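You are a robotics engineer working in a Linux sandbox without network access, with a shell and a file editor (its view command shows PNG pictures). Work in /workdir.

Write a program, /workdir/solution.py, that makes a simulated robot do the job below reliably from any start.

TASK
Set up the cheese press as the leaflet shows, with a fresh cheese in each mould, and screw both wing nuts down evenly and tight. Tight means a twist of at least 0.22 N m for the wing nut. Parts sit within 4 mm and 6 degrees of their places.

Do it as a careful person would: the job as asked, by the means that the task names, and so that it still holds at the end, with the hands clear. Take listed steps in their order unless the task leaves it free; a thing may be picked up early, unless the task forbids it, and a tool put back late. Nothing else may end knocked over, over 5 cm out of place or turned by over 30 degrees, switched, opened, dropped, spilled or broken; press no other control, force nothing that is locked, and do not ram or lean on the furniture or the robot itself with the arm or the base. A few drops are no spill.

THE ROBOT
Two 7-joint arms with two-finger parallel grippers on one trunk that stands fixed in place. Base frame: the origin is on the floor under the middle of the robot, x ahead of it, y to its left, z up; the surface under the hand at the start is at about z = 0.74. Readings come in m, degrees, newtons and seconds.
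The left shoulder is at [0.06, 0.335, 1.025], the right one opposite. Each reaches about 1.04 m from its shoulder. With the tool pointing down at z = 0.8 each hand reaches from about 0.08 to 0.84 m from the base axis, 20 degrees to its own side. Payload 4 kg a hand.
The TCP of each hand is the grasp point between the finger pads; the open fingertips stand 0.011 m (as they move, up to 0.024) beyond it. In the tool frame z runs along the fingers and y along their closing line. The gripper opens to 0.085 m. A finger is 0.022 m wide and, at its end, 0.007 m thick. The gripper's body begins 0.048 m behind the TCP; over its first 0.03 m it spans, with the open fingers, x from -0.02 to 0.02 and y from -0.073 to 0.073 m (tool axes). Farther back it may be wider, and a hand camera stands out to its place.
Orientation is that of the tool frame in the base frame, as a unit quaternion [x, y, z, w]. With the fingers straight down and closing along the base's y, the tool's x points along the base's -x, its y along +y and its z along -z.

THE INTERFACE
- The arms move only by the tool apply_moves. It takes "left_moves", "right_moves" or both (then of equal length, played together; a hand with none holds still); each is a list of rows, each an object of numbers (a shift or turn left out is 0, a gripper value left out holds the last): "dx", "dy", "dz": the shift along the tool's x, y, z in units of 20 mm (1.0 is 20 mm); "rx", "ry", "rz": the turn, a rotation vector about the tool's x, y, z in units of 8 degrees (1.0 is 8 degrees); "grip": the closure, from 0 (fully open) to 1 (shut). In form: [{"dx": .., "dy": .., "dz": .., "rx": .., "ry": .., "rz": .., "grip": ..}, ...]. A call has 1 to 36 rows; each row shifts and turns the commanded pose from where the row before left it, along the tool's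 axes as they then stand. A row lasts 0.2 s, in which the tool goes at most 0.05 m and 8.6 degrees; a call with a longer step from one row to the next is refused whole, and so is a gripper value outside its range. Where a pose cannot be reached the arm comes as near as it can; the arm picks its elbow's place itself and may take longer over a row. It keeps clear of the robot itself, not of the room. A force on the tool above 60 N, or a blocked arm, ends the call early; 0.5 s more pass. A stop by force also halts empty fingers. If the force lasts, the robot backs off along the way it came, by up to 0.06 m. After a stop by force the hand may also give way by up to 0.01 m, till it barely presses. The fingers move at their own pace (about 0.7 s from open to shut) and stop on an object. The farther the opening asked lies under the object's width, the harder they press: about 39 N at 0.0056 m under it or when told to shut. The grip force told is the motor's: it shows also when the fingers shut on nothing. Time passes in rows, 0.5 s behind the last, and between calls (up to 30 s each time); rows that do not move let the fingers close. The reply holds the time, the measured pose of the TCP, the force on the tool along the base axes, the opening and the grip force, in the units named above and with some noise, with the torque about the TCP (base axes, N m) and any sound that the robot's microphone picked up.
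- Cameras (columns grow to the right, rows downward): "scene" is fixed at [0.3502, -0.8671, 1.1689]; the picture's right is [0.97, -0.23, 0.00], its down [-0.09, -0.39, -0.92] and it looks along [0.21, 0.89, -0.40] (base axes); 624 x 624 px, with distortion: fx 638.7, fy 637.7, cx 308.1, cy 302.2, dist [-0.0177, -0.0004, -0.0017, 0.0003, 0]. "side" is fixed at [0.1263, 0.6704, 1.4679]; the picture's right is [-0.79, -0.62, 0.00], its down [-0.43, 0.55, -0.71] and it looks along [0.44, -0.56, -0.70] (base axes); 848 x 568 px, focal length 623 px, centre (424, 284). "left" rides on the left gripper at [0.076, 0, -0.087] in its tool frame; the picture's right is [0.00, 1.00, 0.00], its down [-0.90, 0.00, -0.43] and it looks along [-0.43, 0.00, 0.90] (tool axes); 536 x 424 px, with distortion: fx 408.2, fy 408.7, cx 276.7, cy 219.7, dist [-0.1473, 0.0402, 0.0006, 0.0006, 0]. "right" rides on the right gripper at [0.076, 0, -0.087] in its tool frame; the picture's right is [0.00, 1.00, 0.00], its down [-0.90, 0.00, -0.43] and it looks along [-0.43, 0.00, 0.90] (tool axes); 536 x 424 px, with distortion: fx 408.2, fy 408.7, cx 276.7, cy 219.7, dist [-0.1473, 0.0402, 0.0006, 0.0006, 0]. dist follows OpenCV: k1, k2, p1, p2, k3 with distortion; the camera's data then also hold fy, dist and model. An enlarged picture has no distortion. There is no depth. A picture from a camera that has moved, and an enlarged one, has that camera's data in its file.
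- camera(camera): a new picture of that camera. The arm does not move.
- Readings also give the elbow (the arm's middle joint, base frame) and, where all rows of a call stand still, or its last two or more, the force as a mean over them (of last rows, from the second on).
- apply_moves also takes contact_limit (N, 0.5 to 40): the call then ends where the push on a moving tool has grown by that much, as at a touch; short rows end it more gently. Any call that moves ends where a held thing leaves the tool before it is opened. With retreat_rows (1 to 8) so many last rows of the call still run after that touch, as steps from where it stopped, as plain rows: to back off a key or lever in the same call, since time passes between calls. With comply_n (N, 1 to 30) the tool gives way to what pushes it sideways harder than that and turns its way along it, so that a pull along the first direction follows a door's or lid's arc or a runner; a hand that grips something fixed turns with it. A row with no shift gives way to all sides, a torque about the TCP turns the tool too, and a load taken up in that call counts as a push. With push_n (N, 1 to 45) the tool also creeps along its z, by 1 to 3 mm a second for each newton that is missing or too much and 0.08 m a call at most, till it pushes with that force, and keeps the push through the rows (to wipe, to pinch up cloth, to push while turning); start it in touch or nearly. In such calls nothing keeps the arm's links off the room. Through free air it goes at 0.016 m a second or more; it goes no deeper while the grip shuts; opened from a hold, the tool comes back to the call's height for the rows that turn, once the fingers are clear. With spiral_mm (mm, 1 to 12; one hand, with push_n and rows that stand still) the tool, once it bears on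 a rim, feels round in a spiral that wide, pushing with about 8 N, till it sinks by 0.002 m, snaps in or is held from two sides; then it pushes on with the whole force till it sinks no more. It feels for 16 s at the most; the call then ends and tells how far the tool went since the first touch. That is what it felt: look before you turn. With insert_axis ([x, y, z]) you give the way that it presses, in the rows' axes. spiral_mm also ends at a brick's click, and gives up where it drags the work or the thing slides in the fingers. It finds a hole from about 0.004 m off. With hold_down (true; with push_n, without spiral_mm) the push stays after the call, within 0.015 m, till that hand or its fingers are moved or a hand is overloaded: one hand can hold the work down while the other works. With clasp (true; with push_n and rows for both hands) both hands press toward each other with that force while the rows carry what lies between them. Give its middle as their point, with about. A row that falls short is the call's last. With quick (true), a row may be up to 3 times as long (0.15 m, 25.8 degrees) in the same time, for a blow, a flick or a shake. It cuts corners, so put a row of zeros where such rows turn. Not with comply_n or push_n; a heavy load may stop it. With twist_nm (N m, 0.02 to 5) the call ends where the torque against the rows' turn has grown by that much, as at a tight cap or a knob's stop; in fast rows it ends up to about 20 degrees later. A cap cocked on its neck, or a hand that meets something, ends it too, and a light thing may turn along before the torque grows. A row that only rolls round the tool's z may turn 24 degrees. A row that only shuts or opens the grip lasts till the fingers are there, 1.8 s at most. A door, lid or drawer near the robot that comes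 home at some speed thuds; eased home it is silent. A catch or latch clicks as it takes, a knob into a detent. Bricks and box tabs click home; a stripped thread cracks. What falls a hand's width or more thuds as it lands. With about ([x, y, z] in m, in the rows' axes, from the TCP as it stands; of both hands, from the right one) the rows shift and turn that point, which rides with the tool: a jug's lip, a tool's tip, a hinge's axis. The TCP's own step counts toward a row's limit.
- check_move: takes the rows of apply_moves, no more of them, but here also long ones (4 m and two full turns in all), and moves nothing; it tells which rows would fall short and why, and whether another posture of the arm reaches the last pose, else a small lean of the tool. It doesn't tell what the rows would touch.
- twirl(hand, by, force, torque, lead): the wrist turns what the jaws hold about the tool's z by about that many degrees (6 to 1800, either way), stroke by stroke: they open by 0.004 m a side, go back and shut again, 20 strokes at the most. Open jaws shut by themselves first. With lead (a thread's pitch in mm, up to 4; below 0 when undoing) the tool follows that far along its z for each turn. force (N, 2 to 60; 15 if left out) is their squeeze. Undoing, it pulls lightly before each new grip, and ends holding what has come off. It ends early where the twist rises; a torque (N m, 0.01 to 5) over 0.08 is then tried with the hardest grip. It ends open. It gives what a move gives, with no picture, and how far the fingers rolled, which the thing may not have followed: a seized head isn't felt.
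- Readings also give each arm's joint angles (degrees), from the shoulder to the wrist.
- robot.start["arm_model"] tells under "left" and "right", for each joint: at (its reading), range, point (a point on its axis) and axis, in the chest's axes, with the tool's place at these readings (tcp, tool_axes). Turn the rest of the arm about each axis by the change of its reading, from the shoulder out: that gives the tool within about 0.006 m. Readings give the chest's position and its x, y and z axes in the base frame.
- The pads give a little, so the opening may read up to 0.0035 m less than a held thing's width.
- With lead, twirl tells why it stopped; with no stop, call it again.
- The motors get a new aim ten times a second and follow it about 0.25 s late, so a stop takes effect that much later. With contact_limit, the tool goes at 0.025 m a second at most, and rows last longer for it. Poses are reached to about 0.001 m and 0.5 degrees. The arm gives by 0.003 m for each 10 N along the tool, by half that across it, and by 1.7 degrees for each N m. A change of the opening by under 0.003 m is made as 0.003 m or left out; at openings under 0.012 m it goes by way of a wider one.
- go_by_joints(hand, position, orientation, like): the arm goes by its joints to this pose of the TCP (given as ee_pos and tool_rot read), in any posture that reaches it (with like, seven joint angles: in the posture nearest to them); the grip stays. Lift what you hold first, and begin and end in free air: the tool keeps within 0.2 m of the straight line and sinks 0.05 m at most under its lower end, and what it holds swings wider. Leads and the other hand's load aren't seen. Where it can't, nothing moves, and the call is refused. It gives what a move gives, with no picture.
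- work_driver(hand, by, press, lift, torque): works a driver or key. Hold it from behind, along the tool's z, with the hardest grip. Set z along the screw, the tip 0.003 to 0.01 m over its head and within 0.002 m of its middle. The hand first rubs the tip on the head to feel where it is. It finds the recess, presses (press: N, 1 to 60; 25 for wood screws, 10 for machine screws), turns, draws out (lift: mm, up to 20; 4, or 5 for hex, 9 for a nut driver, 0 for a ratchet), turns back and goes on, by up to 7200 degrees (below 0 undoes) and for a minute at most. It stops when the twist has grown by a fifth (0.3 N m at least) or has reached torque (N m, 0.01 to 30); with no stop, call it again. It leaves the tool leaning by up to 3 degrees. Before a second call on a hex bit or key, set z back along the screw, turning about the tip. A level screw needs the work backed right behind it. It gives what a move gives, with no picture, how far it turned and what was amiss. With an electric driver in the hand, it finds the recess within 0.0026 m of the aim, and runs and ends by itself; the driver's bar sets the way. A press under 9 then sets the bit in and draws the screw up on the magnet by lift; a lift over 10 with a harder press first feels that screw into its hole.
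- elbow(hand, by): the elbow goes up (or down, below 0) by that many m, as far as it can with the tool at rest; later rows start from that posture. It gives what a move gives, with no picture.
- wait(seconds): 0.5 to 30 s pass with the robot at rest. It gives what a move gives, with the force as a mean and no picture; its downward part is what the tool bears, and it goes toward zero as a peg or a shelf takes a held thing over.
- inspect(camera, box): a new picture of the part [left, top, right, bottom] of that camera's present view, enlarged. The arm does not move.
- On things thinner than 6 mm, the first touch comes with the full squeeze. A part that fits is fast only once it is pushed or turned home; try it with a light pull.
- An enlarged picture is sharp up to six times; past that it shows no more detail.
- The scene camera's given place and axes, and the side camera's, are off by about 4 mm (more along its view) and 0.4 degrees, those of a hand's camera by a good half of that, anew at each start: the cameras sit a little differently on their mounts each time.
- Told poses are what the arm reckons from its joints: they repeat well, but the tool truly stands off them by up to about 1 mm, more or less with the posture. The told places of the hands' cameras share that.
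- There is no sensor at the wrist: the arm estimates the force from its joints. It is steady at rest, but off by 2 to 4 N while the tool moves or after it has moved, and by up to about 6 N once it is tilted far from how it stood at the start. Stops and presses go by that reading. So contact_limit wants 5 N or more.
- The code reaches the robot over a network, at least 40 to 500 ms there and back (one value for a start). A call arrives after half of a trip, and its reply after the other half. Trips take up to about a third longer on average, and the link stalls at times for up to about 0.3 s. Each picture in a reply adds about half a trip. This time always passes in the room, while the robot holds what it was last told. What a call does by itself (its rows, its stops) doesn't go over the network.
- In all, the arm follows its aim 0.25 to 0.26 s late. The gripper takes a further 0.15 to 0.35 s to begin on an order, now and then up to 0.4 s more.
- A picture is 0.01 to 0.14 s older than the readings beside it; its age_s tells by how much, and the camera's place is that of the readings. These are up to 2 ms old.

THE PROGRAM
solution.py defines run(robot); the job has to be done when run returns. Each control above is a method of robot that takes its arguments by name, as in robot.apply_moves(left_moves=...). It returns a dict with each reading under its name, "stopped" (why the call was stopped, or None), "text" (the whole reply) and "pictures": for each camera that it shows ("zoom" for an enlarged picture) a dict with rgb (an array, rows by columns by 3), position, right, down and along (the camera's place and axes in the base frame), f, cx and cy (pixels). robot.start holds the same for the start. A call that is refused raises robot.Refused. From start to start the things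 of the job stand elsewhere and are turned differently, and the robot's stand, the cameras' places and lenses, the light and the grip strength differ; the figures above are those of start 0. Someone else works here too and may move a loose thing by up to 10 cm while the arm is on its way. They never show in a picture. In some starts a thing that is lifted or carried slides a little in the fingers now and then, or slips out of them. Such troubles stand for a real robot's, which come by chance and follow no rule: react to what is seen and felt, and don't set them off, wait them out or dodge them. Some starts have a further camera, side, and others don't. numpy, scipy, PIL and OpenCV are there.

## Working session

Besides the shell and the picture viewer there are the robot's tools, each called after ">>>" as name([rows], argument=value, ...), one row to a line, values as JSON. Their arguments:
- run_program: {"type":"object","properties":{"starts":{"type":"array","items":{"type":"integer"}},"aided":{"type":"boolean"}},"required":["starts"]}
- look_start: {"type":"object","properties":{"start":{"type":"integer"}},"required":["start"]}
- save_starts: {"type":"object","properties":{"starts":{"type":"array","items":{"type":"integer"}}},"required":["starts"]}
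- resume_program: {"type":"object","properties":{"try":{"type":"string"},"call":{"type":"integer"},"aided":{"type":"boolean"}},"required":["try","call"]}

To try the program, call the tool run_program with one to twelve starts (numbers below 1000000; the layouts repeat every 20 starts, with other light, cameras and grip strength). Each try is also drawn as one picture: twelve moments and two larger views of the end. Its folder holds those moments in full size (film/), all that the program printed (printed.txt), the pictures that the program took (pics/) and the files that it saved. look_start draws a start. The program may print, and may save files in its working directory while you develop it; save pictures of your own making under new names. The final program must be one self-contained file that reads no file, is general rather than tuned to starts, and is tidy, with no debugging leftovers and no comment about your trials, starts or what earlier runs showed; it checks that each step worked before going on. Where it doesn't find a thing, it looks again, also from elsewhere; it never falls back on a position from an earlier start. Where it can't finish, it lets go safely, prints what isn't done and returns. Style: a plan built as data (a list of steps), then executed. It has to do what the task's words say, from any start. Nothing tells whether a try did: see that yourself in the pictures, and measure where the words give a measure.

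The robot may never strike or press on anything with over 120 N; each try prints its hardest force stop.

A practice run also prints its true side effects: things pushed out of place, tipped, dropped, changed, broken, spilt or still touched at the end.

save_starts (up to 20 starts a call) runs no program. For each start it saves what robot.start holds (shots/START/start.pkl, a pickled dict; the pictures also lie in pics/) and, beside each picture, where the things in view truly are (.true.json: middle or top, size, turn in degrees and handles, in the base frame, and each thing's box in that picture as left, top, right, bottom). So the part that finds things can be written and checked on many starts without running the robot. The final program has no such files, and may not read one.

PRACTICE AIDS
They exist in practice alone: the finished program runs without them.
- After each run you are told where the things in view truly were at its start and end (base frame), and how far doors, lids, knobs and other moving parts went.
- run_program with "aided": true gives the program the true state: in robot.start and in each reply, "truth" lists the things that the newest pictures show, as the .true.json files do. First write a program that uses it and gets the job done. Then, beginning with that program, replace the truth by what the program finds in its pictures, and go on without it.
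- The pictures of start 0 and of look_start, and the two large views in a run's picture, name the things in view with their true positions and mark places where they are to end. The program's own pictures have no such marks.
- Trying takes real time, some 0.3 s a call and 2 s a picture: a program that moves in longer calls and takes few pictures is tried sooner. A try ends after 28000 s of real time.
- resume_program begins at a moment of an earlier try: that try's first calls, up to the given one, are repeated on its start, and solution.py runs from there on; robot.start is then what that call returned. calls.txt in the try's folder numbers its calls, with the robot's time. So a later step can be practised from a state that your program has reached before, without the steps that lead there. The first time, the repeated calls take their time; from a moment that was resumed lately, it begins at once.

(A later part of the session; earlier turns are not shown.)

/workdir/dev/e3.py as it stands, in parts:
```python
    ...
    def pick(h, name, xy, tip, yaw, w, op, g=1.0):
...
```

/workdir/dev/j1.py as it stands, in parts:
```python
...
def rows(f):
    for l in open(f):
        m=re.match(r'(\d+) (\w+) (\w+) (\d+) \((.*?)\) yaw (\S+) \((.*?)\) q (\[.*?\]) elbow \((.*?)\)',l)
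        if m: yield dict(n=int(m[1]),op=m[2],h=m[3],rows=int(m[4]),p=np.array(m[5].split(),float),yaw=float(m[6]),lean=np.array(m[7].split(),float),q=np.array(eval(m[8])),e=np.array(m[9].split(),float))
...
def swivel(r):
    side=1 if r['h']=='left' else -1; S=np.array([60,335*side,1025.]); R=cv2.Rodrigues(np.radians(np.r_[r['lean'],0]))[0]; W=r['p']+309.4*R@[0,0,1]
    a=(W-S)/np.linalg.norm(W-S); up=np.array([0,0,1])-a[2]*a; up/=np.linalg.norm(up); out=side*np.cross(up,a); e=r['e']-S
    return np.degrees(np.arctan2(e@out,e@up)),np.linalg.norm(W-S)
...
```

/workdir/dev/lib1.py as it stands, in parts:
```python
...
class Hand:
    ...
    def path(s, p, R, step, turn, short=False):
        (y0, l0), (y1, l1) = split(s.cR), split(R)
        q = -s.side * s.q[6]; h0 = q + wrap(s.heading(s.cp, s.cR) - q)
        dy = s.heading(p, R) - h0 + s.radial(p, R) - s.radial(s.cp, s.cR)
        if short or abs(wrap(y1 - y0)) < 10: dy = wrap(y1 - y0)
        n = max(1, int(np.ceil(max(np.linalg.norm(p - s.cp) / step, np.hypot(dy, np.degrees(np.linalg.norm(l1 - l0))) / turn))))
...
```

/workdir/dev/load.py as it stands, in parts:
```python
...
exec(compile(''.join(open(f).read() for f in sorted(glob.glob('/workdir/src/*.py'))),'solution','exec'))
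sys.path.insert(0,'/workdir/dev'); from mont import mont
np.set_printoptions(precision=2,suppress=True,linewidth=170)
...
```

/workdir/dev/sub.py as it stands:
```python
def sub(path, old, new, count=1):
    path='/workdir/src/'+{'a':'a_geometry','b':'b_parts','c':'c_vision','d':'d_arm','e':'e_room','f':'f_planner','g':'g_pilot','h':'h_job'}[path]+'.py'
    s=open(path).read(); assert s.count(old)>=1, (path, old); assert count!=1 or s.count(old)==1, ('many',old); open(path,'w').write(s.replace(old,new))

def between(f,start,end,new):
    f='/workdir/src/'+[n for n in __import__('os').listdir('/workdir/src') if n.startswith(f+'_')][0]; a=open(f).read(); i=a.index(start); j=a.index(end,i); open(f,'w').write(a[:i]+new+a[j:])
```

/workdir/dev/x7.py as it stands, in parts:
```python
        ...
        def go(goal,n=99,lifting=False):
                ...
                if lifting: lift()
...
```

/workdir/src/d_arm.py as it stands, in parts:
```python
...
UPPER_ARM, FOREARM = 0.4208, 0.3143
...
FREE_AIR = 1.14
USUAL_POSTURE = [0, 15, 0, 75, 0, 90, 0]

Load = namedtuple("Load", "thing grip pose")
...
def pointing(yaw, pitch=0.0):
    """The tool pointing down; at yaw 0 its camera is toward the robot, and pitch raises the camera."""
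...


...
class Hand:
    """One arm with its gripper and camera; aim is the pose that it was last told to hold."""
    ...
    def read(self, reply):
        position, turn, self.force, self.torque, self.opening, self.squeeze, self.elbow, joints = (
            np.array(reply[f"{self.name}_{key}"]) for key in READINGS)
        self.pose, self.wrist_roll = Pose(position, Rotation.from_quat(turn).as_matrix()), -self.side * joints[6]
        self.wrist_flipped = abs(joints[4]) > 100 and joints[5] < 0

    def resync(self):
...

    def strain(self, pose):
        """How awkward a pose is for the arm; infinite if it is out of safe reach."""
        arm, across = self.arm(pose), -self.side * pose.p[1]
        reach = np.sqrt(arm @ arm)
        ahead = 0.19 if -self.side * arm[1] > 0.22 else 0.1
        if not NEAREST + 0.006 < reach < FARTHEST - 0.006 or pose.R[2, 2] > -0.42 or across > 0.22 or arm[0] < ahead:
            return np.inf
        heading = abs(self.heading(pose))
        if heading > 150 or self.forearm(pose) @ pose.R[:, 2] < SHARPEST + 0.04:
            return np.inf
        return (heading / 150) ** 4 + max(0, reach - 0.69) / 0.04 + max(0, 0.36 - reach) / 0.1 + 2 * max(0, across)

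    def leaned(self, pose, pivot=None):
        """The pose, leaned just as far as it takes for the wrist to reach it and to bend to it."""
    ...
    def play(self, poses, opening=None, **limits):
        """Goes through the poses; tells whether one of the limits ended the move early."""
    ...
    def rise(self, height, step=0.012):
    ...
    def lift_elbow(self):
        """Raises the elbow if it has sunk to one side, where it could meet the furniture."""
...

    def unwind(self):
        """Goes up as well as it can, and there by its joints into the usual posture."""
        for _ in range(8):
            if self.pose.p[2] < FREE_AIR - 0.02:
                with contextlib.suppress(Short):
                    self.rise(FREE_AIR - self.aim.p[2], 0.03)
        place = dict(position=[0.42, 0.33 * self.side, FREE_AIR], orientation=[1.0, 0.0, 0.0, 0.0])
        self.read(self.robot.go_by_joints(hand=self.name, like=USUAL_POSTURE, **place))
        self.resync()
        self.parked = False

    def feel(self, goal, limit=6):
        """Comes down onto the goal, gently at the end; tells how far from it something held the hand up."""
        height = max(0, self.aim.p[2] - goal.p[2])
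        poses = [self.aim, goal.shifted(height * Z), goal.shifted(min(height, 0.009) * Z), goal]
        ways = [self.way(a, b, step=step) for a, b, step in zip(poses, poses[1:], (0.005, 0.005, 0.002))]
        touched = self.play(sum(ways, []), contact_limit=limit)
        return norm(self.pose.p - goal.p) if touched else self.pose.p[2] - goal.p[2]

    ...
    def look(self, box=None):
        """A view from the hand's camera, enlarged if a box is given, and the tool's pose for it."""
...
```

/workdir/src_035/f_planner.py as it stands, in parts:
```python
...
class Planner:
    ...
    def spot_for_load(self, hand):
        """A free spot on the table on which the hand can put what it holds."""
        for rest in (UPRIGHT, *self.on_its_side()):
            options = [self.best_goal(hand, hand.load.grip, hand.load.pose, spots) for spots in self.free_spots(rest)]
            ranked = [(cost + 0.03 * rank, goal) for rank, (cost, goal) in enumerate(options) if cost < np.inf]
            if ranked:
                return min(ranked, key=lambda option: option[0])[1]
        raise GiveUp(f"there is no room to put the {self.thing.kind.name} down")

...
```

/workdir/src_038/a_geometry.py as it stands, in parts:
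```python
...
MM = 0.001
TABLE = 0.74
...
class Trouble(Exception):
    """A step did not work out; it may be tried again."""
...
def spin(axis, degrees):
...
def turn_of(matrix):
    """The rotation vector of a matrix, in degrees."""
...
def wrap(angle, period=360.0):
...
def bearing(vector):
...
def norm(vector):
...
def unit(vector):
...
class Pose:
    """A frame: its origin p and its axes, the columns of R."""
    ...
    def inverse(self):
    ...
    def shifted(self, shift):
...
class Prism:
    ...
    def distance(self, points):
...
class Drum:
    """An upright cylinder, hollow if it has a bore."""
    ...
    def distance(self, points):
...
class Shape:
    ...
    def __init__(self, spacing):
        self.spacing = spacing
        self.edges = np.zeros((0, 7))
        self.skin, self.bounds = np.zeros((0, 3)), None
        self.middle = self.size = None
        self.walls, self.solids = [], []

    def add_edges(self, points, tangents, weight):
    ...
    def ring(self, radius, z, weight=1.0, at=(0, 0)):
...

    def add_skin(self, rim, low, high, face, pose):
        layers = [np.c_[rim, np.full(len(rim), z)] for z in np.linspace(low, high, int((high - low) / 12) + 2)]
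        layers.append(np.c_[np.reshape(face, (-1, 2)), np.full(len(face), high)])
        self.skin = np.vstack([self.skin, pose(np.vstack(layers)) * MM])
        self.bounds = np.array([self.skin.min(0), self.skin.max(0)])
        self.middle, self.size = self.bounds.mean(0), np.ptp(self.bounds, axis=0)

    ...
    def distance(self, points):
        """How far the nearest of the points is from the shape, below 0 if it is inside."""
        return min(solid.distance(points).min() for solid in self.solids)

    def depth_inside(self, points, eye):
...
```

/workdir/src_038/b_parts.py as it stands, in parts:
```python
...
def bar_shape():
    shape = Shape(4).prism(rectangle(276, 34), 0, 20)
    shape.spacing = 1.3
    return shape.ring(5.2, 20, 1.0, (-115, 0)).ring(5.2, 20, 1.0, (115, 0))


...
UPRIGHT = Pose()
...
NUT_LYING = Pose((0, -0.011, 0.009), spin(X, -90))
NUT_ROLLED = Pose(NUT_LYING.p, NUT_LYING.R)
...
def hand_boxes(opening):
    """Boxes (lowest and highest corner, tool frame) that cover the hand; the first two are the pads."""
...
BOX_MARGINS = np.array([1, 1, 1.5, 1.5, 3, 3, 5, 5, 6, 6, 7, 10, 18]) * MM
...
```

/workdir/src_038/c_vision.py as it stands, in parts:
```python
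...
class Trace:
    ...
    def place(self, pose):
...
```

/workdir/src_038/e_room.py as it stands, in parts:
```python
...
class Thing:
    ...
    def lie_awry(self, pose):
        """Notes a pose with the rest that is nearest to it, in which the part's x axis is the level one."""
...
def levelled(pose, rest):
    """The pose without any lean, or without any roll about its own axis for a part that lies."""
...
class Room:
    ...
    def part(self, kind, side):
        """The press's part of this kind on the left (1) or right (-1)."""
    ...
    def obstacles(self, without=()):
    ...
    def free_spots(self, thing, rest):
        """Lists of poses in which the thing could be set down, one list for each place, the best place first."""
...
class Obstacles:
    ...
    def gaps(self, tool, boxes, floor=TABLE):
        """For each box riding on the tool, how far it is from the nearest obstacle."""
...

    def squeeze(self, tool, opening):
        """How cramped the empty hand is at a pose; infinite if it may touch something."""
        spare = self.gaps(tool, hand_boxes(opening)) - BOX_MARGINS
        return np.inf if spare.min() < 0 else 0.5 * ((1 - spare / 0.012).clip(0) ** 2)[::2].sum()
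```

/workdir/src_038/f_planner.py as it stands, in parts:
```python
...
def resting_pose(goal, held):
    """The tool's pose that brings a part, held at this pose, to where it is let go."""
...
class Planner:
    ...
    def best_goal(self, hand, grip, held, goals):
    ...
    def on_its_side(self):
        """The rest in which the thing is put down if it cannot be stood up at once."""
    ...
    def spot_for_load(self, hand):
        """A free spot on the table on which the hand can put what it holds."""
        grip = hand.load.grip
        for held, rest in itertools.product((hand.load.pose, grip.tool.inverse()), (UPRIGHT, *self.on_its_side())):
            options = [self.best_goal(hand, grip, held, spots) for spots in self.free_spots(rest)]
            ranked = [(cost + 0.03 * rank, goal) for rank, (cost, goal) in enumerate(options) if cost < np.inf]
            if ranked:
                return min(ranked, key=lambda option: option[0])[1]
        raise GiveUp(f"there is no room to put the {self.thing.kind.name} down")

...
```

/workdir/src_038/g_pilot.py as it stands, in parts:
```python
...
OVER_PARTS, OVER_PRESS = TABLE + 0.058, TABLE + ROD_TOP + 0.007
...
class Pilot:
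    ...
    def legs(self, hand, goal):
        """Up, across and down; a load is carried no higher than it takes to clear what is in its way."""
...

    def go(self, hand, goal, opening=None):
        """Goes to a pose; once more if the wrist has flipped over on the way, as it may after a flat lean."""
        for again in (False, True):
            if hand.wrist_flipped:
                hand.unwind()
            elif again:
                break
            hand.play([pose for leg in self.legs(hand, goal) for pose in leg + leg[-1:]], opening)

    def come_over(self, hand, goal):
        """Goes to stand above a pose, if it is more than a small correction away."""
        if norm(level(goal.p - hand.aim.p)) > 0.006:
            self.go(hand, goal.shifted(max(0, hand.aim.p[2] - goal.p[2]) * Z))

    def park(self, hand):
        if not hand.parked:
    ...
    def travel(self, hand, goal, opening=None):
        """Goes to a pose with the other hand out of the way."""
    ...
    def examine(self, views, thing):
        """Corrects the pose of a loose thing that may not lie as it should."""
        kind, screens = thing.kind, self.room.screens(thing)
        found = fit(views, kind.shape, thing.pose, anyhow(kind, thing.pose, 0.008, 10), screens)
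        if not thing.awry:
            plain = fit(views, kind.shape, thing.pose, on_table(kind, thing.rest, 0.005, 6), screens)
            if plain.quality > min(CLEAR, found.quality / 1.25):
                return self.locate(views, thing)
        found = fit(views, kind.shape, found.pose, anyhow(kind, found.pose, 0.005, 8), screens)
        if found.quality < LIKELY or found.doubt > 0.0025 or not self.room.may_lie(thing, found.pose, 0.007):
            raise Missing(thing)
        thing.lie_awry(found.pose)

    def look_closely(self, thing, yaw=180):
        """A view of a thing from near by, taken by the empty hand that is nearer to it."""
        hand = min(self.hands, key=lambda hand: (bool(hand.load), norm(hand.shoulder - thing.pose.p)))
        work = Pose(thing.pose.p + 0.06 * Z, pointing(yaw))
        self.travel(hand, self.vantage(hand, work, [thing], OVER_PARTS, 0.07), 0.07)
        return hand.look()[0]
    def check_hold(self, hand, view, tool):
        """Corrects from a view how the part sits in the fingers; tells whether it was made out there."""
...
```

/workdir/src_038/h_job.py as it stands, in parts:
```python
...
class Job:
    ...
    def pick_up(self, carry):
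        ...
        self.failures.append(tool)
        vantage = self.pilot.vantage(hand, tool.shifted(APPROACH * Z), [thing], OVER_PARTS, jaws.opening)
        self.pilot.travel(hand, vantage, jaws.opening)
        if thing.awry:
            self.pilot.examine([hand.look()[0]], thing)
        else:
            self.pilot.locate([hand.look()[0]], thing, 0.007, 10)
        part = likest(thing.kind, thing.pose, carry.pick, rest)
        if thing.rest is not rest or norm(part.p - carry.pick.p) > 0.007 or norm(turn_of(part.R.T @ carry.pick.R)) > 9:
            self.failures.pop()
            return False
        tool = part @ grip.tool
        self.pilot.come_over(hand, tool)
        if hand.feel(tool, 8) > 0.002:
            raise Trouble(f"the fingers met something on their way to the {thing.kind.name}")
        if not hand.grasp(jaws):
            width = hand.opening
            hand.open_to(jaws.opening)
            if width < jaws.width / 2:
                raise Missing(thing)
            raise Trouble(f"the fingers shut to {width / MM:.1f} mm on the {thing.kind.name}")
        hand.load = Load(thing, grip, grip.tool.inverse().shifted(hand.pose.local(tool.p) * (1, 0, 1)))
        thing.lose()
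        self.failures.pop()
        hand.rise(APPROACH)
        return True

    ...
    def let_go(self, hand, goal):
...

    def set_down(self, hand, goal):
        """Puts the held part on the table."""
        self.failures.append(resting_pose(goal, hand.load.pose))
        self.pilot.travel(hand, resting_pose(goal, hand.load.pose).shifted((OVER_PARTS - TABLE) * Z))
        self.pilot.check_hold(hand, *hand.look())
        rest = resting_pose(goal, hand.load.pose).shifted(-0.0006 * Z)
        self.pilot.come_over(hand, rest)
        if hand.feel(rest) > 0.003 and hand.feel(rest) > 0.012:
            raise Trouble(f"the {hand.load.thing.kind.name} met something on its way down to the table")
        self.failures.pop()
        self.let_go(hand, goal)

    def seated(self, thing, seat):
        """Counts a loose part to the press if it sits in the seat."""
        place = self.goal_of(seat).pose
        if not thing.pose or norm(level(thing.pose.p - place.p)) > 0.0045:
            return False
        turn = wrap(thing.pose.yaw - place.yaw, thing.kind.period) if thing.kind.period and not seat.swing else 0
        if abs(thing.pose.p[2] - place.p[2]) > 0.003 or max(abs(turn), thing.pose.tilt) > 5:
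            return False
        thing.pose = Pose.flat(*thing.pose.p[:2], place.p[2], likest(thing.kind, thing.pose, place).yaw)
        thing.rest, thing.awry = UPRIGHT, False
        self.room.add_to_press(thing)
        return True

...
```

```bash
cd /workdir; cat dev/load.py; cat > /tmp/ed2.py <<'E'
import sys; sys.path.insert(0,'/workdir/dev')
from sub import *
sub('d','''USUAL_POSTURE = [0, 15, 0, 75, 0, 90, 0]
''','')
sub('d','''        self.wrist_flipped = abs(joints[4]) > 100 and joints[5] < 0
''','''        self.contorted = abs(joints[2]) > 100 and joints[1] < -15 or abs(joints[4]) > 60 and joints[5] < -10
''')
sub('d','''    def strain(self, pose):''','''    def posture(self, pose):
        """The joint angles with the elbow up. Where the tool leans far out, the wrist is bent backward."""
        arm, forearm, tool = self.arm(pose), self.forearm(pose), pose.R[:, 2]
        upper, hinge = unit(arm - FOREARM * forearm), unit(np.cross(Z, arm))
        shoulder, elbow, wrist = np.degrees(np.arccos(np.clip([upper[2], upper @ forearm, forearm @ tool], -1, 1)))
        rolls = np.array([bearing(tool @ np.c_[np.cross(hinge, forearm), hinge]), -bearing(forearm @ pose.R)])
        if abs(rolls).min() > 50 and abs(rolls).max() > 140:
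            rolls, wrist = wrap(rolls + 180), -wrist
        return np.array([-self.side * bearing(arm), shoulder, 0, elbow, self.side * rolls[0], wrist, self.side * rolls[1]])

    def strain(self, pose):''')
between('d','    def unwind(self):','    def feel(','''    def unwind(self, goal=None):
        """Goes up as well as it can, and there by its joints to above the goal, in the posture that suits it."""
        for _ in range(8):
            if self.pose.p[2] < FREE_AIR - 0.02:
                with contextlib.suppress(Short):
                    self.rise(FREE_AIR - self.aim.p[2], 0.03)
        goal = goal or Pose((0.42, 0.33 * self.side, FREE_AIR), pointing(180))
        above = self.leaned(goal.shifted((FREE_AIR - goal.p[2]) * Z))
        self.read(self.robot.go_by_joints(hand=self.name, position=above.p.tolist(), like=self.posture(goal).tolist(),
                                          orientation=Rotation.from_matrix(above.R).as_quat().tolist()))
        self.resync()
        self.parked = False

''')
between('g','    def go(self','    def come_over(','''    def go(self, hand, goal, opening=None):
        """Goes to a pose and lifts the elbow. To bend the wrist backward and to undo that, it goes by joints."""
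        far = norm(goal.p - hand.aim.p) > 0.12 or norm(turn_of(hand.aim.R.T @ goal.R)) > 25
        backward = hand.posture(goal)[5] < -10
        for again in (False, True):
            if far and backward and not again:
                hand.unwind(goal)
            elif far and hand.contorted and not backward:
                hand.unwind()
            elif again:
                break
            hand.play([pose for leg in self.legs(hand, goal) for pose in leg + leg[-1:]], opening)
        hand.lift_elbow()

''')
E
python /tmp/ed2.py; cat > /tmp/t1.py <<'E'
import sys,pickle; sys.path.insert(0,'/workdir/dev')
exec(open('/workdir/dev/load.py').read())
from j1 import rows,swivel
class R: start=pickle.load(open('/workdir/shots/13/start.pkl','rb'))
H={n:Hand(R,n,s) for n,s in(('left',1),('right',-1))}
np.set_printoptions(precision=0,suppress=True,linewidth=200)
for r in rows('/workdir/runs/039_start73/joints.txt'):
    if abs(swivel(r)[0])<14:
        P=Pose(r['p']/1000,spin(np.r_[r['lean'],0],1)@pointing(r['yaw'])); print(r['h'],r['q'],H[r['h']].posture(P),round(swivel(r)[0]))
print(str(R.start['arm_model']['left'])[:1200])
E
python /tmp/t1.py
```

```text
import glob, pickle, sys, time, json
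exec(compile(''.join(open(f).read() for f in sorted(glob.glob('/workdir/src/*.py'))),'solution','exec'))
sys.path.insert(0,'/workdir/dev'); from mont import mont
np.set_printoptions(precision=2,suppress=True,linewidth=170)
KIND={'cheese press base':BASE,'whey pan':PAN,'draining board':BOARD,'cheese mould':MOULD,'fresh cheese':CHEESE,'follower':FOLLOWER,'pusher block':PUSHER,'washer':WASHER,'crossbar':BAR,'wing nut':NUT}
def truepose(t):
    P=Pose.flat(*t['centre'][:2],t['foot_top_z'][0],t['yaw'])
    if t['name']=='wing nut' and t['tilt']>45: return Pose.flat(*t['centre'][:2],TABLE,t['yaw']+180)@NUT_LYING
    return P
def draw(view,items,k=2,im=None):
    if im is None: im=cv2.resize(np.clip(view.rgb[:,:,::-1],0,255).astype(np.uint8),None,fx=k,fy=k,interpolation=cv2.INTER_CUBIC)
    for shape,pose,col,*scr in items:
        t=Trace(view,shape,pose,freedom([X]),scr[0] if scr else ())
        for u,v in t.pixels: cv2.circle(im,(int(((u+.5)*k-.5)*16),int(((v+.5)*k-.5)*16)),14,col,-1,cv2.LINE_AA,4)
    return im
right [-36.   5. -18.  99.   2.  76.  18.] [-18.   4.   0. 100.  -0.  76.  18.] 3
left [  6.  10. -17.  86.   3.  84. -23.] [ 21.  10.   0.  86.   0.  85. -21.] 5
left [  6.  10. -17.  85.   3.  85. -23.] [ 21.  10.   0.  86.   0.  85. -21.] 5
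left [  6.  10. -17.  85.   3.  85. -23.] [ 21.  10.   0.  86.   0.  85. -21.] 5
left [ -6.  26. -20. 122. -77.  53. 140.] [ 10.  24.   0. 123.  98. -61. -38.] 10
left [ -6.  34. -20. 124. -83.  50. 152.] [ 10.  32.   0. 125.  93. -60. -27.] 12
left [ -6.  34. -20. 124. -83.  50. 152.] [ 10.  31.   0. 125.  93. -61. -27.] 12
left [ -6.  26. -21. 122. -77.  53. 140.] [ 10.  24.   0. 122.  98. -61. -38.] 10
left [ 17.  16.  -1. 111. -52.  52.  95.] [ 19.  16.   0. 111. -51.  51.  94.] 1
left [ 43.  18.  18.  96. -22.  61.  51.] [ 30.  18.   0.  95. -16.  59.  45.] -6
left [52. 24. 22. 86. -9. 72. 32.] [38. 24.  0. 85.  0. 71. 23.] -9
left [ 38.  17.  14. 100. -28.  57.  61.] [ 27.  17.   0.  99. -24.  55.  56.] -4
left [  8.  18.  -8. 114. -59.  51. 108.] [ 16.  18.   0. 114. -61.  52. 108.] 4
left [ -8.  26. -22. 122. -77.  52. 140.] [ 10.  24.   0. 122.  98. -61. -38.] 11
left [ -7.  34. -22. 124. -83.  49. 152.] [ 10.  32.   0. 125.  93. -60. -27.] 13
left [ -8.  26. -22. 122. -77.  52. 140.] [ 10.  24.   0. 122.  98. -61. -38.] 11
left [ 12.  24.   6. 105. -59.  62.  98.] [  8.  24.   0. 104. -57.  59.  95.] -2
left [ 18.  31.  16.  82. -42.  71.  56.] [  9.  31.   0.  82. -34.  66.  50.] -8
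left [ 21.   4.  44. 101.  -3.  76.  24.] [-18.   4.   0. 100.   0.  76.  18.] -5
right [ -9.  12. -37.  85.   8.  85. -28.] [ 21.  10.   0.  86.  -0.  85. -21.] 11
right [-10.  12. -37.  85.   8.  85. -28.] [ 21.  10.   0.  86.  -0.  85. -21.] 11
right [-10.  12. -37.  85.   8.  85. -28.] [ 21.  10.   0.  86.  -0.  85. -21.] 11
right [ -7.  26. -22. 122. -78.  52. 141.] [ 10.  24.   0. 122.  98. -61. -38.] 11
right [ -7.  34. -22. 125. -83.  49. 152.] [ 10.  31.   0. 125.  93. -60. -27.] 13
right [ -7.  34. -22. 125. -83.  49. 152.] [ 10.  31.   0. 125.  93. -60. -27.] 13
right [ -8.  26. -22. 122. -77.  52. 140.] [ 10.  24.   0. 122.  98. -61. -38.] 11
right [ 16.  17.  -2. 111. -51.  51.  95.] [ 19.  17.   0. 111. -52.  51.  95.] 1
right [ 42.  18.  16.  96. -22.  61.  51.] [ 30.  18.   0.  95. -16.  59.  45.] -5
right [51. 24. 20. 86. -8. 72. 31.] [38. 24.  0. 85. -0. 71. 23.] -9
right [ 36.  17.  12. 100. -28.  57.  60.] [ 27.  17.   0.  99. -24.  55.  56.] -4
right [  7.  18. -10. 114. -58.  50. 107.] [ 16.  18.   0. 114. -61.  52. 108.] 4
right [ -9.  27. -25. 122. -77.  51. 140.] [ 10.  24.   0. 123.  98. -61. -38.] 12
right [-10.  27. -25. 122. -77.  51. 140.] [ 10.  24.   0. 122.  98. -61. -38.] 12
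right [ 10.  25.   4. 105. -59.  62.  98.] [  8.  25.   0. 105. -58.  60.  97.] -1
right [ 17.  31.  15.  82. -41.  71.  56.] [  9.  31.   0.  82. -34.  66.  50.] -8
{'at': [-3.75, 15.64, -36.5, 84.35, 9.31, 83.01, 147.11], 'range': [[-175.0, 175.0], [-126.0, 126.0], [-175.0, 175.0], [2.0, 145.0], [-175.0, 175.0], [-117.0, 117.0], [-175.0, 175.0]], 'point': [[0.06, 0.33, -0.1284], [0.0597, 0.3354, 0.0], [0.1158, 0.3454, 0.2026], [0.1691, 0.3438, 0.4062], [0.3396, 0.2262, 0.3821], [0.4278, 0.169, 0.3693], [0.4279, 0.1688, 0.2018]], 'axis': [[0.0, 0.0, -1.0], [-0.0654, 0.9979, 0.0], [0.269, 0.0176, 0.963], [0.519, 0.8396, -0.1603], [0.8339, -0.5386, -0.1208], [0.5426, 0.84, 0.0002], [0.0009, -0.0003, -1.0]], 'slides': [False, False, False, False, False, False, False], 'tcp': [0.428, 0.1687, 0.0598], 'tool_axes': [[-1.0, -0.0005, -0.0009], [-0.0005, 1.0, -0.0003], [0.0009, -0.0003, -1.0]]}
```

```bash
cd /workdir; cat > /tmp/ed3.py <<'E'
import sys; sys.path.insert(0,'/workdir/dev')
from sub import *
sub('a','''        self.walls, self.solids = [], []
''','''        self.walls, self.solids, self.holes = [], [], []
''')
sub('a','''    def add_skin(self''','''    def hole(self, radius, top, at):
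        self.holes.append(Drum(np.array(at) * MM, radius * MM, -1, 1, 0))
        return self.ring(radius, top, 1.0, at)

    def add_skin(self''')
sub('a','''        return min(solid.distance(points).min() for solid in self.solids)
''','''        gaps = np.min([solid.distance(points) for solid in self.solids], 0)
        return np.max([gaps] + [-hole.distance(points) for hole in self.holes], 0).min()
''')
sub('b','''shape.ring(5.2, 20, 1.0, (-115, 0)).ring(5.2, 20, 1.0, (115, 0))''','''shape.hole(5.2, 20, (-115, 0)).hole(5.2, 20, (115, 0))''')
sub('h','''        if abs(thing.pose.p[2] - place.p[2]) > 0.003 or max(abs(turn), thing.pose.tilt) > 5:''','''        if not -0.006 < thing.pose.p[2] - place.p[2] < 0.003 or max(abs(turn), thing.pose.tilt) > 5:''')
sub('g','''        thing.lie_awry(found.pose)

''','''        thing.lie_awry(found.pose)
        flat = levelled(thing.pose, thing.rest)
        height = flat.p[2] - thing.rest.p[2] - TABLE
        if thing.rest in kind.rests and abs(height) < 0.004 and abs(thing.pose.tilt - thing.rest.tilt) < 12:
            thing.pose, thing.awry = flat.shifted(-height * Z), False

''')
sub('e','''    def squeeze(self, tool, opening):''','''    def allow(self, tool, opening):
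        """Whether a pose that has strayed from a planned one still leaves the hand some room."""
        return (self.gaps(tool, hand_boxes(opening)) > BOX_MARGINS / 3).all()

    def squeeze(self, tool, opening):''')
sub('h','''        if thing.rest is not rest or norm(part.p - carry.pick.p) > 0.007 or norm(turn_of(part.R.T @ carry.pick.R)) > 9:
            self.failures.pop()
            return False
        tool = part @ grip.tool
''','''        tool = part @ grip.tool
        if norm(part.p - carry.pick.p) > 0.007 or norm(turn_of(part.R.T @ carry.pick.R)) > 9:
            self.failures.pop()
            return False
        as_planned = thing.rest is rest or (thing.rest is NUT_LYING and rest is NUT_ROLLED)
        if not as_planned or not self.room.obstacles([thing]).allow(tool, jaws.opening):
            return False
''')
between('h','    def set_down(','    def seated(','''    def set_down(self, hand, goal):
        """Puts the held part on the table; the hand makes up for a slide in the fingers if it has the room."""
        rest = resting_pose(goal, hand.load.grip.tool.inverse())
        self.failures.append(rest)
        self.pilot.travel(hand, rest.shifted((OVER_PARTS - TABLE) * Z))
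        self.pilot.check_hold(hand, *hand.look())
        thing, grip, held = hand.load
        corrected = resting_pose(goal, held @ Pose(R=spin(Z, -turn_of(grip.tool.R @ held.R)[2])))
        if self.room.obstacles().allow(corrected, grip.jaws.release):
            rest = corrected
        rest = rest.shifted(-0.0006 * Z)
        self.pilot.come_over(hand, rest)
        if hand.feel(rest) > 0.003 and hand.feel(rest) > 0.012:
            raise Trouble(f"the {thing.kind.name} met something on its way down to the table")
        self.failures.pop()
        self.let_go(hand, goal)

''')
sub('f','''        for held, rest in itertools.product((hand.load.pose, grip.tool.inverse()), (UPRIGHT, *self.on_its_side())):
            options = [self.best_goal(hand, grip, held, spots) for spots in self.free_spots(rest)]
''','''        for rest in (UPRIGHT, *self.on_its_side()):
            options = [self.best_goal(hand, grip, grip.tool.inverse(), spots) for spots in self.free_spots(rest)]
''')
E
python /tmp/ed3.py; for s in 60 45 73; do echo == $s; grep -n "wing nut\|feel\|held\|TROUBLE\|stop" runs/038_start$s/log.txt | awk -F'[: ]' '$2>=248 && $2<=312' | cut -d: -f2- | grep -v check_hold | cut -c1-190; done
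```

```text
== 60
249 528s    feel off (0.3 0.0 -0.1) rot (0.2 -0.1 -0.1) F [3.2 0.3 2.3]
257 542s    feel off (-0.1 -0.4 -0.4) rot (-0.1 0.1 0.1) F [ 2.1 -0.1  2.8]
260 546s    held 0.028 30.7
264 556s    feel off (0.4 0.4 -1.0) rot (-0.2 0.0 0.1) F [1.2 1.6 1.2]
269 560s  pick wing nut right cost 11.4 (537 -393 762) yaw 75 lean 50 -> (430 -37 764) yaw -90 lean 40 table
271 568s    #77 locate wing nut q 0.65 seen 0.66 doubt 0.56 dist 188 moved (2.1 1.2 0.0) (-1.8 -6.6 1.6) err(-0.5 1.4 -0.0) dyaw 1.2 tilt 90.1/90
271 568s    #77 locate wing nut q 0.56 seen 0.56 doubt 0.22 dist 184 moved (1.8 0.9 0.0) (0.0 -0.0 0.6) err(-0.5 1.0 -1.7) dyaw 0.2 tilt 119.5/90
271 568s  pick wing nut right cost 11.8 (718 -355 762) yaw 154 lean 0 -> (430 -3 766) yaw -90 lean 62 table
273 573s    #78 locate wing nut q 0.65 seen 0.67 doubt 0.51 dist 181 moved (1.5 0.6 0.0) (-0.8 0.4 1.1) err(-0.3 1.0 -0.0) dyaw -0.2 tilt 90.0/90
273 573s    #78 locate wing nut q 0.56 seen 0.45 doubt 0.24 dist 176 moved (0.0 1.1 0.0) (0.0 0.0 0.9) err(-1.9 1.5 -1.7) dyaw -0.4 tilt 119.5/90
274 577s    feel off (0.3 -0.4 -0.8) rot (-0.1 0.0 0.0) F [2.2 0.2 1.4]
277 582s TROUBLE Missing the wing nut is not where it was
283 590s  stray 3 wing nut truly (686 -281 748) tilt 120 | 0.70 e3 t119 | 0.49 e3 t90 | 0.33 e7 t0 cpu 9
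287 610s  stray 2 wing nut truly (686 -281 748) tilt 120 | 0.61 e1 t119a | 0.41 e1 t90 | 0.25 e60 t119 cpu 6
287 610s    #83 examine wing nut q 0.78 seen 1.15 doubt 0.27 dist 166 moved (0.0 0.0 -0.0) (-0.0 0.0 -0.0) err(-0.7 0.1 0.7) dyaw 0.5 tilt 119.2/120
287 610s    #83 examine wing nut q 0.78 seen 1.15 doubt 0.27 dist 166 moved (-0.0 -0.0 -0.0) (0.0 0.0 0.0) err(-0.7 0.1 0.7) dyaw 0.5 tilt 119.2/120
287 610s  pick wing nut right cost 21.1 (686 -283 765) yaw 121 lean 20 -> (425 -53 765) yaw -150 lean 9 table
289 622s    #84 examine wing nut q 0.72 seen 0.66 doubt 1.11 dist 166 moved (0.6 -0.5 0.6) (6.0 2.5 -0.8) err(-0.6 0.2 0.2) dyaw 0.2 tilt 125.6/120
289 622s    #84 examine wing nut q 0.73 seen 0.61 doubt 1.12 dist 165 moved (0.0 0.1 0.1) (1.3 0.8 -0.0) err(-0.7 0.4 0.1) dyaw 0.2 tilt 127.2/120
290 628s    feel off (0.6 0.2 0.3) rot (-0.0 -0.1 -0.0) F [3.  1.1 2.2]
293 632s    held 0.048 30.3
296 643s    feel off (0.0 -0.4 -0.6) rot (0.2 0.1 0.2) F [ 2.1 -1.4  2.1]
298 646s  pick wing nut right cost 11.8 (435 -47 762) yaw -150 lean 0 -> (430 -3 766) yaw -90 lean 62 table
300 648s    #86 locate wing nut q 0.74 seen 0.66 doubt 0.31 dist 180 moved (1.1 -1.8 0.0) (12.1 7.0 0.0) err(-0.4 0.1 0.0) dyaw 0.2 tilt 90.0/90
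300 648s    #86 locate wing nut q 0.56 seen 0.51 doubt 0.24 dist 176 moved (0.1 -4.1 0.0) (0.0 0.0 4.8) err(-2.0 -1.5 -1.7) dyaw 5.0 tilt 119.5/90
301 653s    feel off (-0.2 -0.2 0.3) rot (-0.2 -0.2 -0.1) F [3.2 1.1 2.8]
304 658s TROUBLE Missing the wing nut is not where it was
310 668s  stray 3 wing nut truly (397 -86 749) tilt 90 | 0.60 e3 t90 | 0.52 e3 t119 | 0.32 e32 t90 cpu 12
== 45
251 543s    feel off (0.3 0.1 0.3) rot (0.1 -0.0 0.3) F [ 2.8 -1.2 -0.5]
256 548s  pick wing nut right cost 11.9 (361 -492 764) yaw 169 lean 30 -> (380 -6 766) yaw -90 lean 32 table
258 556s    #73 locate wing nut q 0.75 seen 0.64 doubt 0.33 dist 147 moved (2.2 1.9 0.0) (-1.9 0.4 2.1) err(0.4 0.1 -0.0) dyaw 0.7 tilt 90.0/90
258 556s    #73 locate wing nut q 0.38 seen 0.66 doubt 0.19 dist 143 moved (-1.2 1.5 0.0) (-0.0 0.0 4.1) err(-3.1 0.1 -1.7) dyaw 2.7 tilt 119.5/90
260 562s    feel off (0.1 0.0 0.8) rot (-0.0 0.0 -0.2) F [ 0.4  0.  -0.2]
263 567s    held 0.0481 26.4
264 570s    stop stopped in row 8 (right hand): the held thing left the tool F [-0.3, -1.2, -1.1] Tz 0.02
264 570s TROUBLE Slipped the wing nut slipped out of the fingers
272 583s  stray 3 wing nut truly (310 -407 749) tilt 90 | 0.55 e5 t95a | 0.45 e4 t119 | 0.26 e299 t81a cpu 14
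276 609s  stray 2 wing nut truly (310 -407 749) tilt 90 | 0.48 e1 t90a | 0.36 e2 t119 | 0.23 e17 t0 cpu 5
276 609s    #78 examine wing nut q 0.63 seen 1.12 doubt 0.31 dist 170 moved (0.0 -0.0 0.0) (0.1 0.6 -0.2) err(-0.1 -0.6 0.9) dyaw 0.1 tilt 89.4/90
276 609s    #78 examine wing nut q 0.63 seen 1.12 doubt 0.31 dist 170 moved (-0.0 0.0 -0.0) (0.0 0.0 0.1) err(-0.1 -0.5 0.9) dyaw 0.2 tilt 89.4/90
276 609s  pick wing nut right cost 21.4 (312 -295 764) yaw -165 lean 20 -> (354 -2 764) yaw -120 lean 20 table
278 636s    #79 locate wing nut q 0.72 seen 0.54 doubt 0.36 dist 153 moved (2.4 1.3 0.0) (-0.4 -0.1 -2.3) err(-0.5 -0.7 -0.0) dyaw 0.0 tilt 90.0/90
278 636s    #79 locate wing nut q 0.33 seen 0.56 doubt 0.26 dist 151 moved (2.8 0.8 0.0) (-0.0 -0.0 -8.6) err(-0.2 -0.2 -1.7) dyaw -6.4 tilt 119.5/90
279 642s    feel off (0.5 -0.2 0.0) rot (0.0 0.2 -0.1) F [ 0.2 -1.3 -0.1]
282 647s    held 0.0481 27.1
285 655s    feel off (1.1 -0.2 0.5) rot (0.1 0.1 -0.1) F [-0.2 -1.6 -0.5]
287 658s  pick wing nut left cost 11.9 (353 -5 762) yaw 60 lean 0 -> (405 3 766) yaw 90 lean 62 table
290 685s    #81 locate wing nut q 0.74 seen 0.67 doubt 0.30 dist 180 moved (1.9 -1.8 0.0) (8.0 13.8 -0.5) err(-0.4 -0.4 0.0) dyaw -0.6 tilt 89.9/90
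290 685s    #81 locate wing nut q 0.55 seen 0.48 doubt 0.26 dist 176 moved (4.0 -2.5 0.0) (-0.0 -0.0 -10.5) err(0.4 0.1 -1.7) dyaw -10.6 tilt 119.5/90
291 690s    feel off (-0.0 0.1 -1.3) rot (0.2 0.1 0.1) F [-0.8  0.9  0.1]
294 695s    stop stopped in row 4 (left hand): the held thing left the tool F [-0.7, 0.3, -0.8] Tz -0.05
294 695s TROUBLE Slipped the wing nut slipped out of the fingers
302 710s  stray 3 wing nut truly (347 -8 749) tilt 90 | 0.63 e3 t93a | 0.55 e3 t119 | 0.33 e167 t88a cpu 13
306 735s  stray 2 wing nut truly (347 -8 749) tilt 90 | 0.57 e1 t89a | 0.35 e2 t119 | 0.26 e17 t0 cpu 4
306 735s    #86 examine wing nut q 0.74 seen 1.19 doubt 0.27 dist 173 moved (-0.0 -0.0 -0.2) (-0.4 0.1 -0.1) err(0.5 -0.5 -0.9) dyaw -0.3 tilt 89.5/90
306 735s    #86 examine wing nut q 0.74 seen 1.20 doubt 0.26 dist 173 moved (0.0 -0.0 -0.0) (-0.0 0.0 -0.0) err(0.5 -0.5 -0.9) dyaw -0.3 tilt 89.5/90
306 735s  pick wing nut left cost 22.5 (347 -4 766) yaw 165 lean 6 -> (384 51 767) yaw 150 lean 10 table
308 763s    #87 examine wing nut q 0.83 seen 0.53 doubt 1.44 dist 181 moved (-0.1 0.2 -0.6) (0.8 -0.8 0.2) err(0.4 -0.3 -1.8) dyaw -0.1 tilt 90.5/90
308 763s    #87 examine wing nut q 0.83 seen 0.52 doubt 1.35 dist 182 moved (-0.0 0.0 -0.1) (0.0 0.0 0.0) err(0.4 -0.3 -1.8) dyaw -0.0 tilt 90.5/90
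309 768s    feel off (0.1 -0.3 -0.5) rot (-0.1 0.2 0.3) F [-0.2  0.9  0.6]
312 773s    held 0.016 26.9
== 73
248 499s  pick wing nut right cost 11.4 (699 -265 764) yaw -123 lean 30 -> (433 -45 766) yaw -120 lean 32 table
251 508s    #71 locate wing nut q 0.78 seen 0.52 doubt 0.91 dist 185 moved (-0.1 0.7 0.0) (-0.9 -1.4 0.1) err(0.8 -0.1 0.0) dyaw -0.4 tilt 90.0/90
251 508s    #71 locate wing nut q 0.43 seen 0.54 doubt 0.25 dist 181 moved (-0.1 0.7 0.0) (-0.0 0.0 0.1) err(0.8 0.0 -1.7) dyaw -0.4 tilt 119.5/90
252 512s    feel off (-0.5 -1.0 -0.6) rot (-0.1 0.1 -0.1) F [0.9 1.2 2.4]
255 517s TROUBLE Missing the wing nut is not where it was
261 526s  stray 3 wing nut truly (678 -210 749) tilt 90 | 0.67 e2 t90 | 0.57 e3 t119 | 0.32 e113 t90 cpu 12
265 548s  stray 2 wing nut truly (678 -210 749) tilt 90 | 0.56 e2 t92a | 0.40 e3 t119 | 0.23 e18 t0 cpu 4
265 548s    #76 examine wing nut q 0.71 seen 1.19 doubt 0.33 dist 173 moved (0.0 0.0 0.1) (0.4 -0.0 0.0) err(1.0 -0.2 -1.4) dyaw -0.6 tilt 92.8/90
265 548s    #76 examine wing nut q 0.71 seen 1.19 doubt 0.33 dist 173 moved (-0.0 0.0 0.0) (0.1 -0.1 0.0) err(1.0 -0.2 -1.4) dyaw -0.6 tilt 92.9/90
265 548s  pick wing nut right cost 22.5 (682 -209 766) yaw 156 lean 6 -> (451 -49 767) yaw -150 lean 10 table
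267 558s    #77 examine wing nut q 0.74 seen 0.55 doubt 1.22 dist 178 moved (-0.1 -0.1 0.1) (1.2 0.7 -0.4) err(0.8 -0.3 -1.4) dyaw -1.0 tilt 93.7/90
267 558s    #77 examine wing nut q 0.74 seen 0.55 doubt 1.16 dist 178 moved (-0.0 0.0 -0.0) (0.1 0.1 -0.0) err(0.8 -0.3 -1.5) dyaw -1.1 tilt 93.8/90
268 562s    feel off (-0.2 -0.0 -0.4) rot (0.0 -0.1 -0.1) F [-0.9 -1.1  1.4]
271 566s    held 0.0164 27.9
274 574s    feel off (0.4 0.7 0.2) rot (0.1 -0.1 -0.2) F [-0.6 -0.8  2.7]
276 577s  pick wing nut left cost 11.9 (458 -54 762) yaw 120 lean 0 -> (430 3 766) yaw 90 lean 62 table
279 586s    #79 locate wing nut q 0.73 seen 0.66 doubt 0.32 dist 182 moved (-1.2 -1.0 0.0) (7.7 -13.4 -0.5) err(0.4 -0.7 -0.0) dyaw -0.7 tilt 90.1/90
279 586s    #79 locate wing nut q 0.57 seen 0.48 doubt 0.24 dist 178 moved (-3.3 -1.7 0.0) (0.0 -0.0 10.4) err(-0.2 -0.3 -1.7) dyaw 10.2 tilt 119.5/90
280 591s    feel off (-0.4 -0.1 -0.4) rot (-0.0 0.2 0.0) F [-1.8  0.8  2.2]
283 595s    held 0.0468 27.5
286 602s    stop stopped in row 5 (left hand): the arm was blocked (upper arm on something outside) F [-2.7, -0.4, -1.0] Tz 0.41
286 602s    feel off (0.6 2.2 58.6) rot (0.4 -3.2 4.4) F [-2.7 -0.4 -1. ]
287 604s    stop stopped in row 9 (left hand): the arm was blocked (upper arm on something outside) F [-2.7, -1.6, 2.0] Tz 0.3
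287 604s    feel off (5.4 2.2 41.2) rot (1.0 -1.7 0.0) F [-2.7 -1.6  2. ]
287 604s TROUBLE Trouble the wing nut met something on its way down to the table
291 613s    feel off (-0.5 0.3 0.4) rot (-0.1 0.1 -0.1) F [-3.6 -2.7  0. ]
293 616s  pick wing nut right cost 0.3 (454 50 766) yaw -60 lean 0 -> (611 -67 921) yaw -91 lean 0 fine
296 626s    #82 locate wing nut q 0.77 seen 0.69 doubt 0.14 dist 183 moved (-0.7 3.5 0.0) (0.0 0.0 9.5) err(0.7 0.9 0.5) dyaw 0.4 tilt 0.0/0
296 626s  pick wing nut right cost 0.3 (454 54 766) yaw -51 lean 0 -> (611 -67 921) yaw -91 lean 0 fine
298 629s    #83 locate wing nut q 0.78 seen 0.69 doubt 0.14 dist 183 moved (-0.2 -0.1 0.0) (0.0 0.0 -0.0) err(0.5 0.8 0.5) dyaw 0.3 tilt 0.0/0
299 633s    feel off (-1.0 0.1 0.9) rot (0.3 0.3 0.2) F [-0.1 -1.7  2.3]
302 638s    held 0.0476 27.1
306 645s    feel off (-0.2 -0.7 0.9) rot (-0.0 -0.0 -0.0) F [-1.6 -3.8  3.3]
312 654s DONE 14 fit the right wing nut cpu 94
312 654s  pick wing nut right cost 11.8 (492 -315 764) yaw 172 lean 20 -> (430 -43 764) yaw -90 lean 42 table
```

```bash
cd /workdir; ls runs/038_start73/pics | awk -F_ '$1>=245 && $1<=262' | tr '\n' ' '; sed -n 248,258p runs/038_start73/calls.txt; grep -h "held 0.04[678]\|TROUBLE.*wing nut\|pick wing nut" runs/03[0458]_start*/log.txt | awk '/pick wing nut/{match($0,/lean [0-9]+ ->/); l=substr($0,RSTART+5,RLENGTH-8); t=($NF); next} {k=l" "t; n[k]++; if($0~/TROUBLE/){ if($0~/not where/) m[k]++; else if ($0~/slipped/) s[k]++; else o[k]++} else h[k]++} END{for(k in n) print k,"held",h[k]+0,"missing",m[k]+0,"slipped",s[k]+0,"other",o[k]+0}' | sort -k2,2 -k1,1n
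```

```text
246_right.json 246_right.png 250_right.json 250_right.png 252_right.json 252_right.png 258_right.json 258_right.png 248 498.8 s camera
249 503.6 s apply_moves
250 507.6 s apply_moves
251 507.7 s camera
252 512.0 s apply_moves
253 514.0 s apply_moves
254 515.2 s apply_moves
255 517.2 s apply_moves
256 522.0 s apply_moves
257 522.1 s camera
258 523.8 s apply_moves
0 fine held 79 missing 0 slipped 0 other 0
20 fine held 3 missing 0 slipped 0 other 0
0 table held 34 missing 3 slipped 3 other 10
10 table held 5 missing 4 slipped 1 other 3
20 table held 14 missing 8 slipped 0 other 2
30 table held 6 missing 2 slipped 1 other 0
40 table held 18 missing 0 slipped 1 other 0
50 table held 23 missing 0 slipped 1 other 0
```

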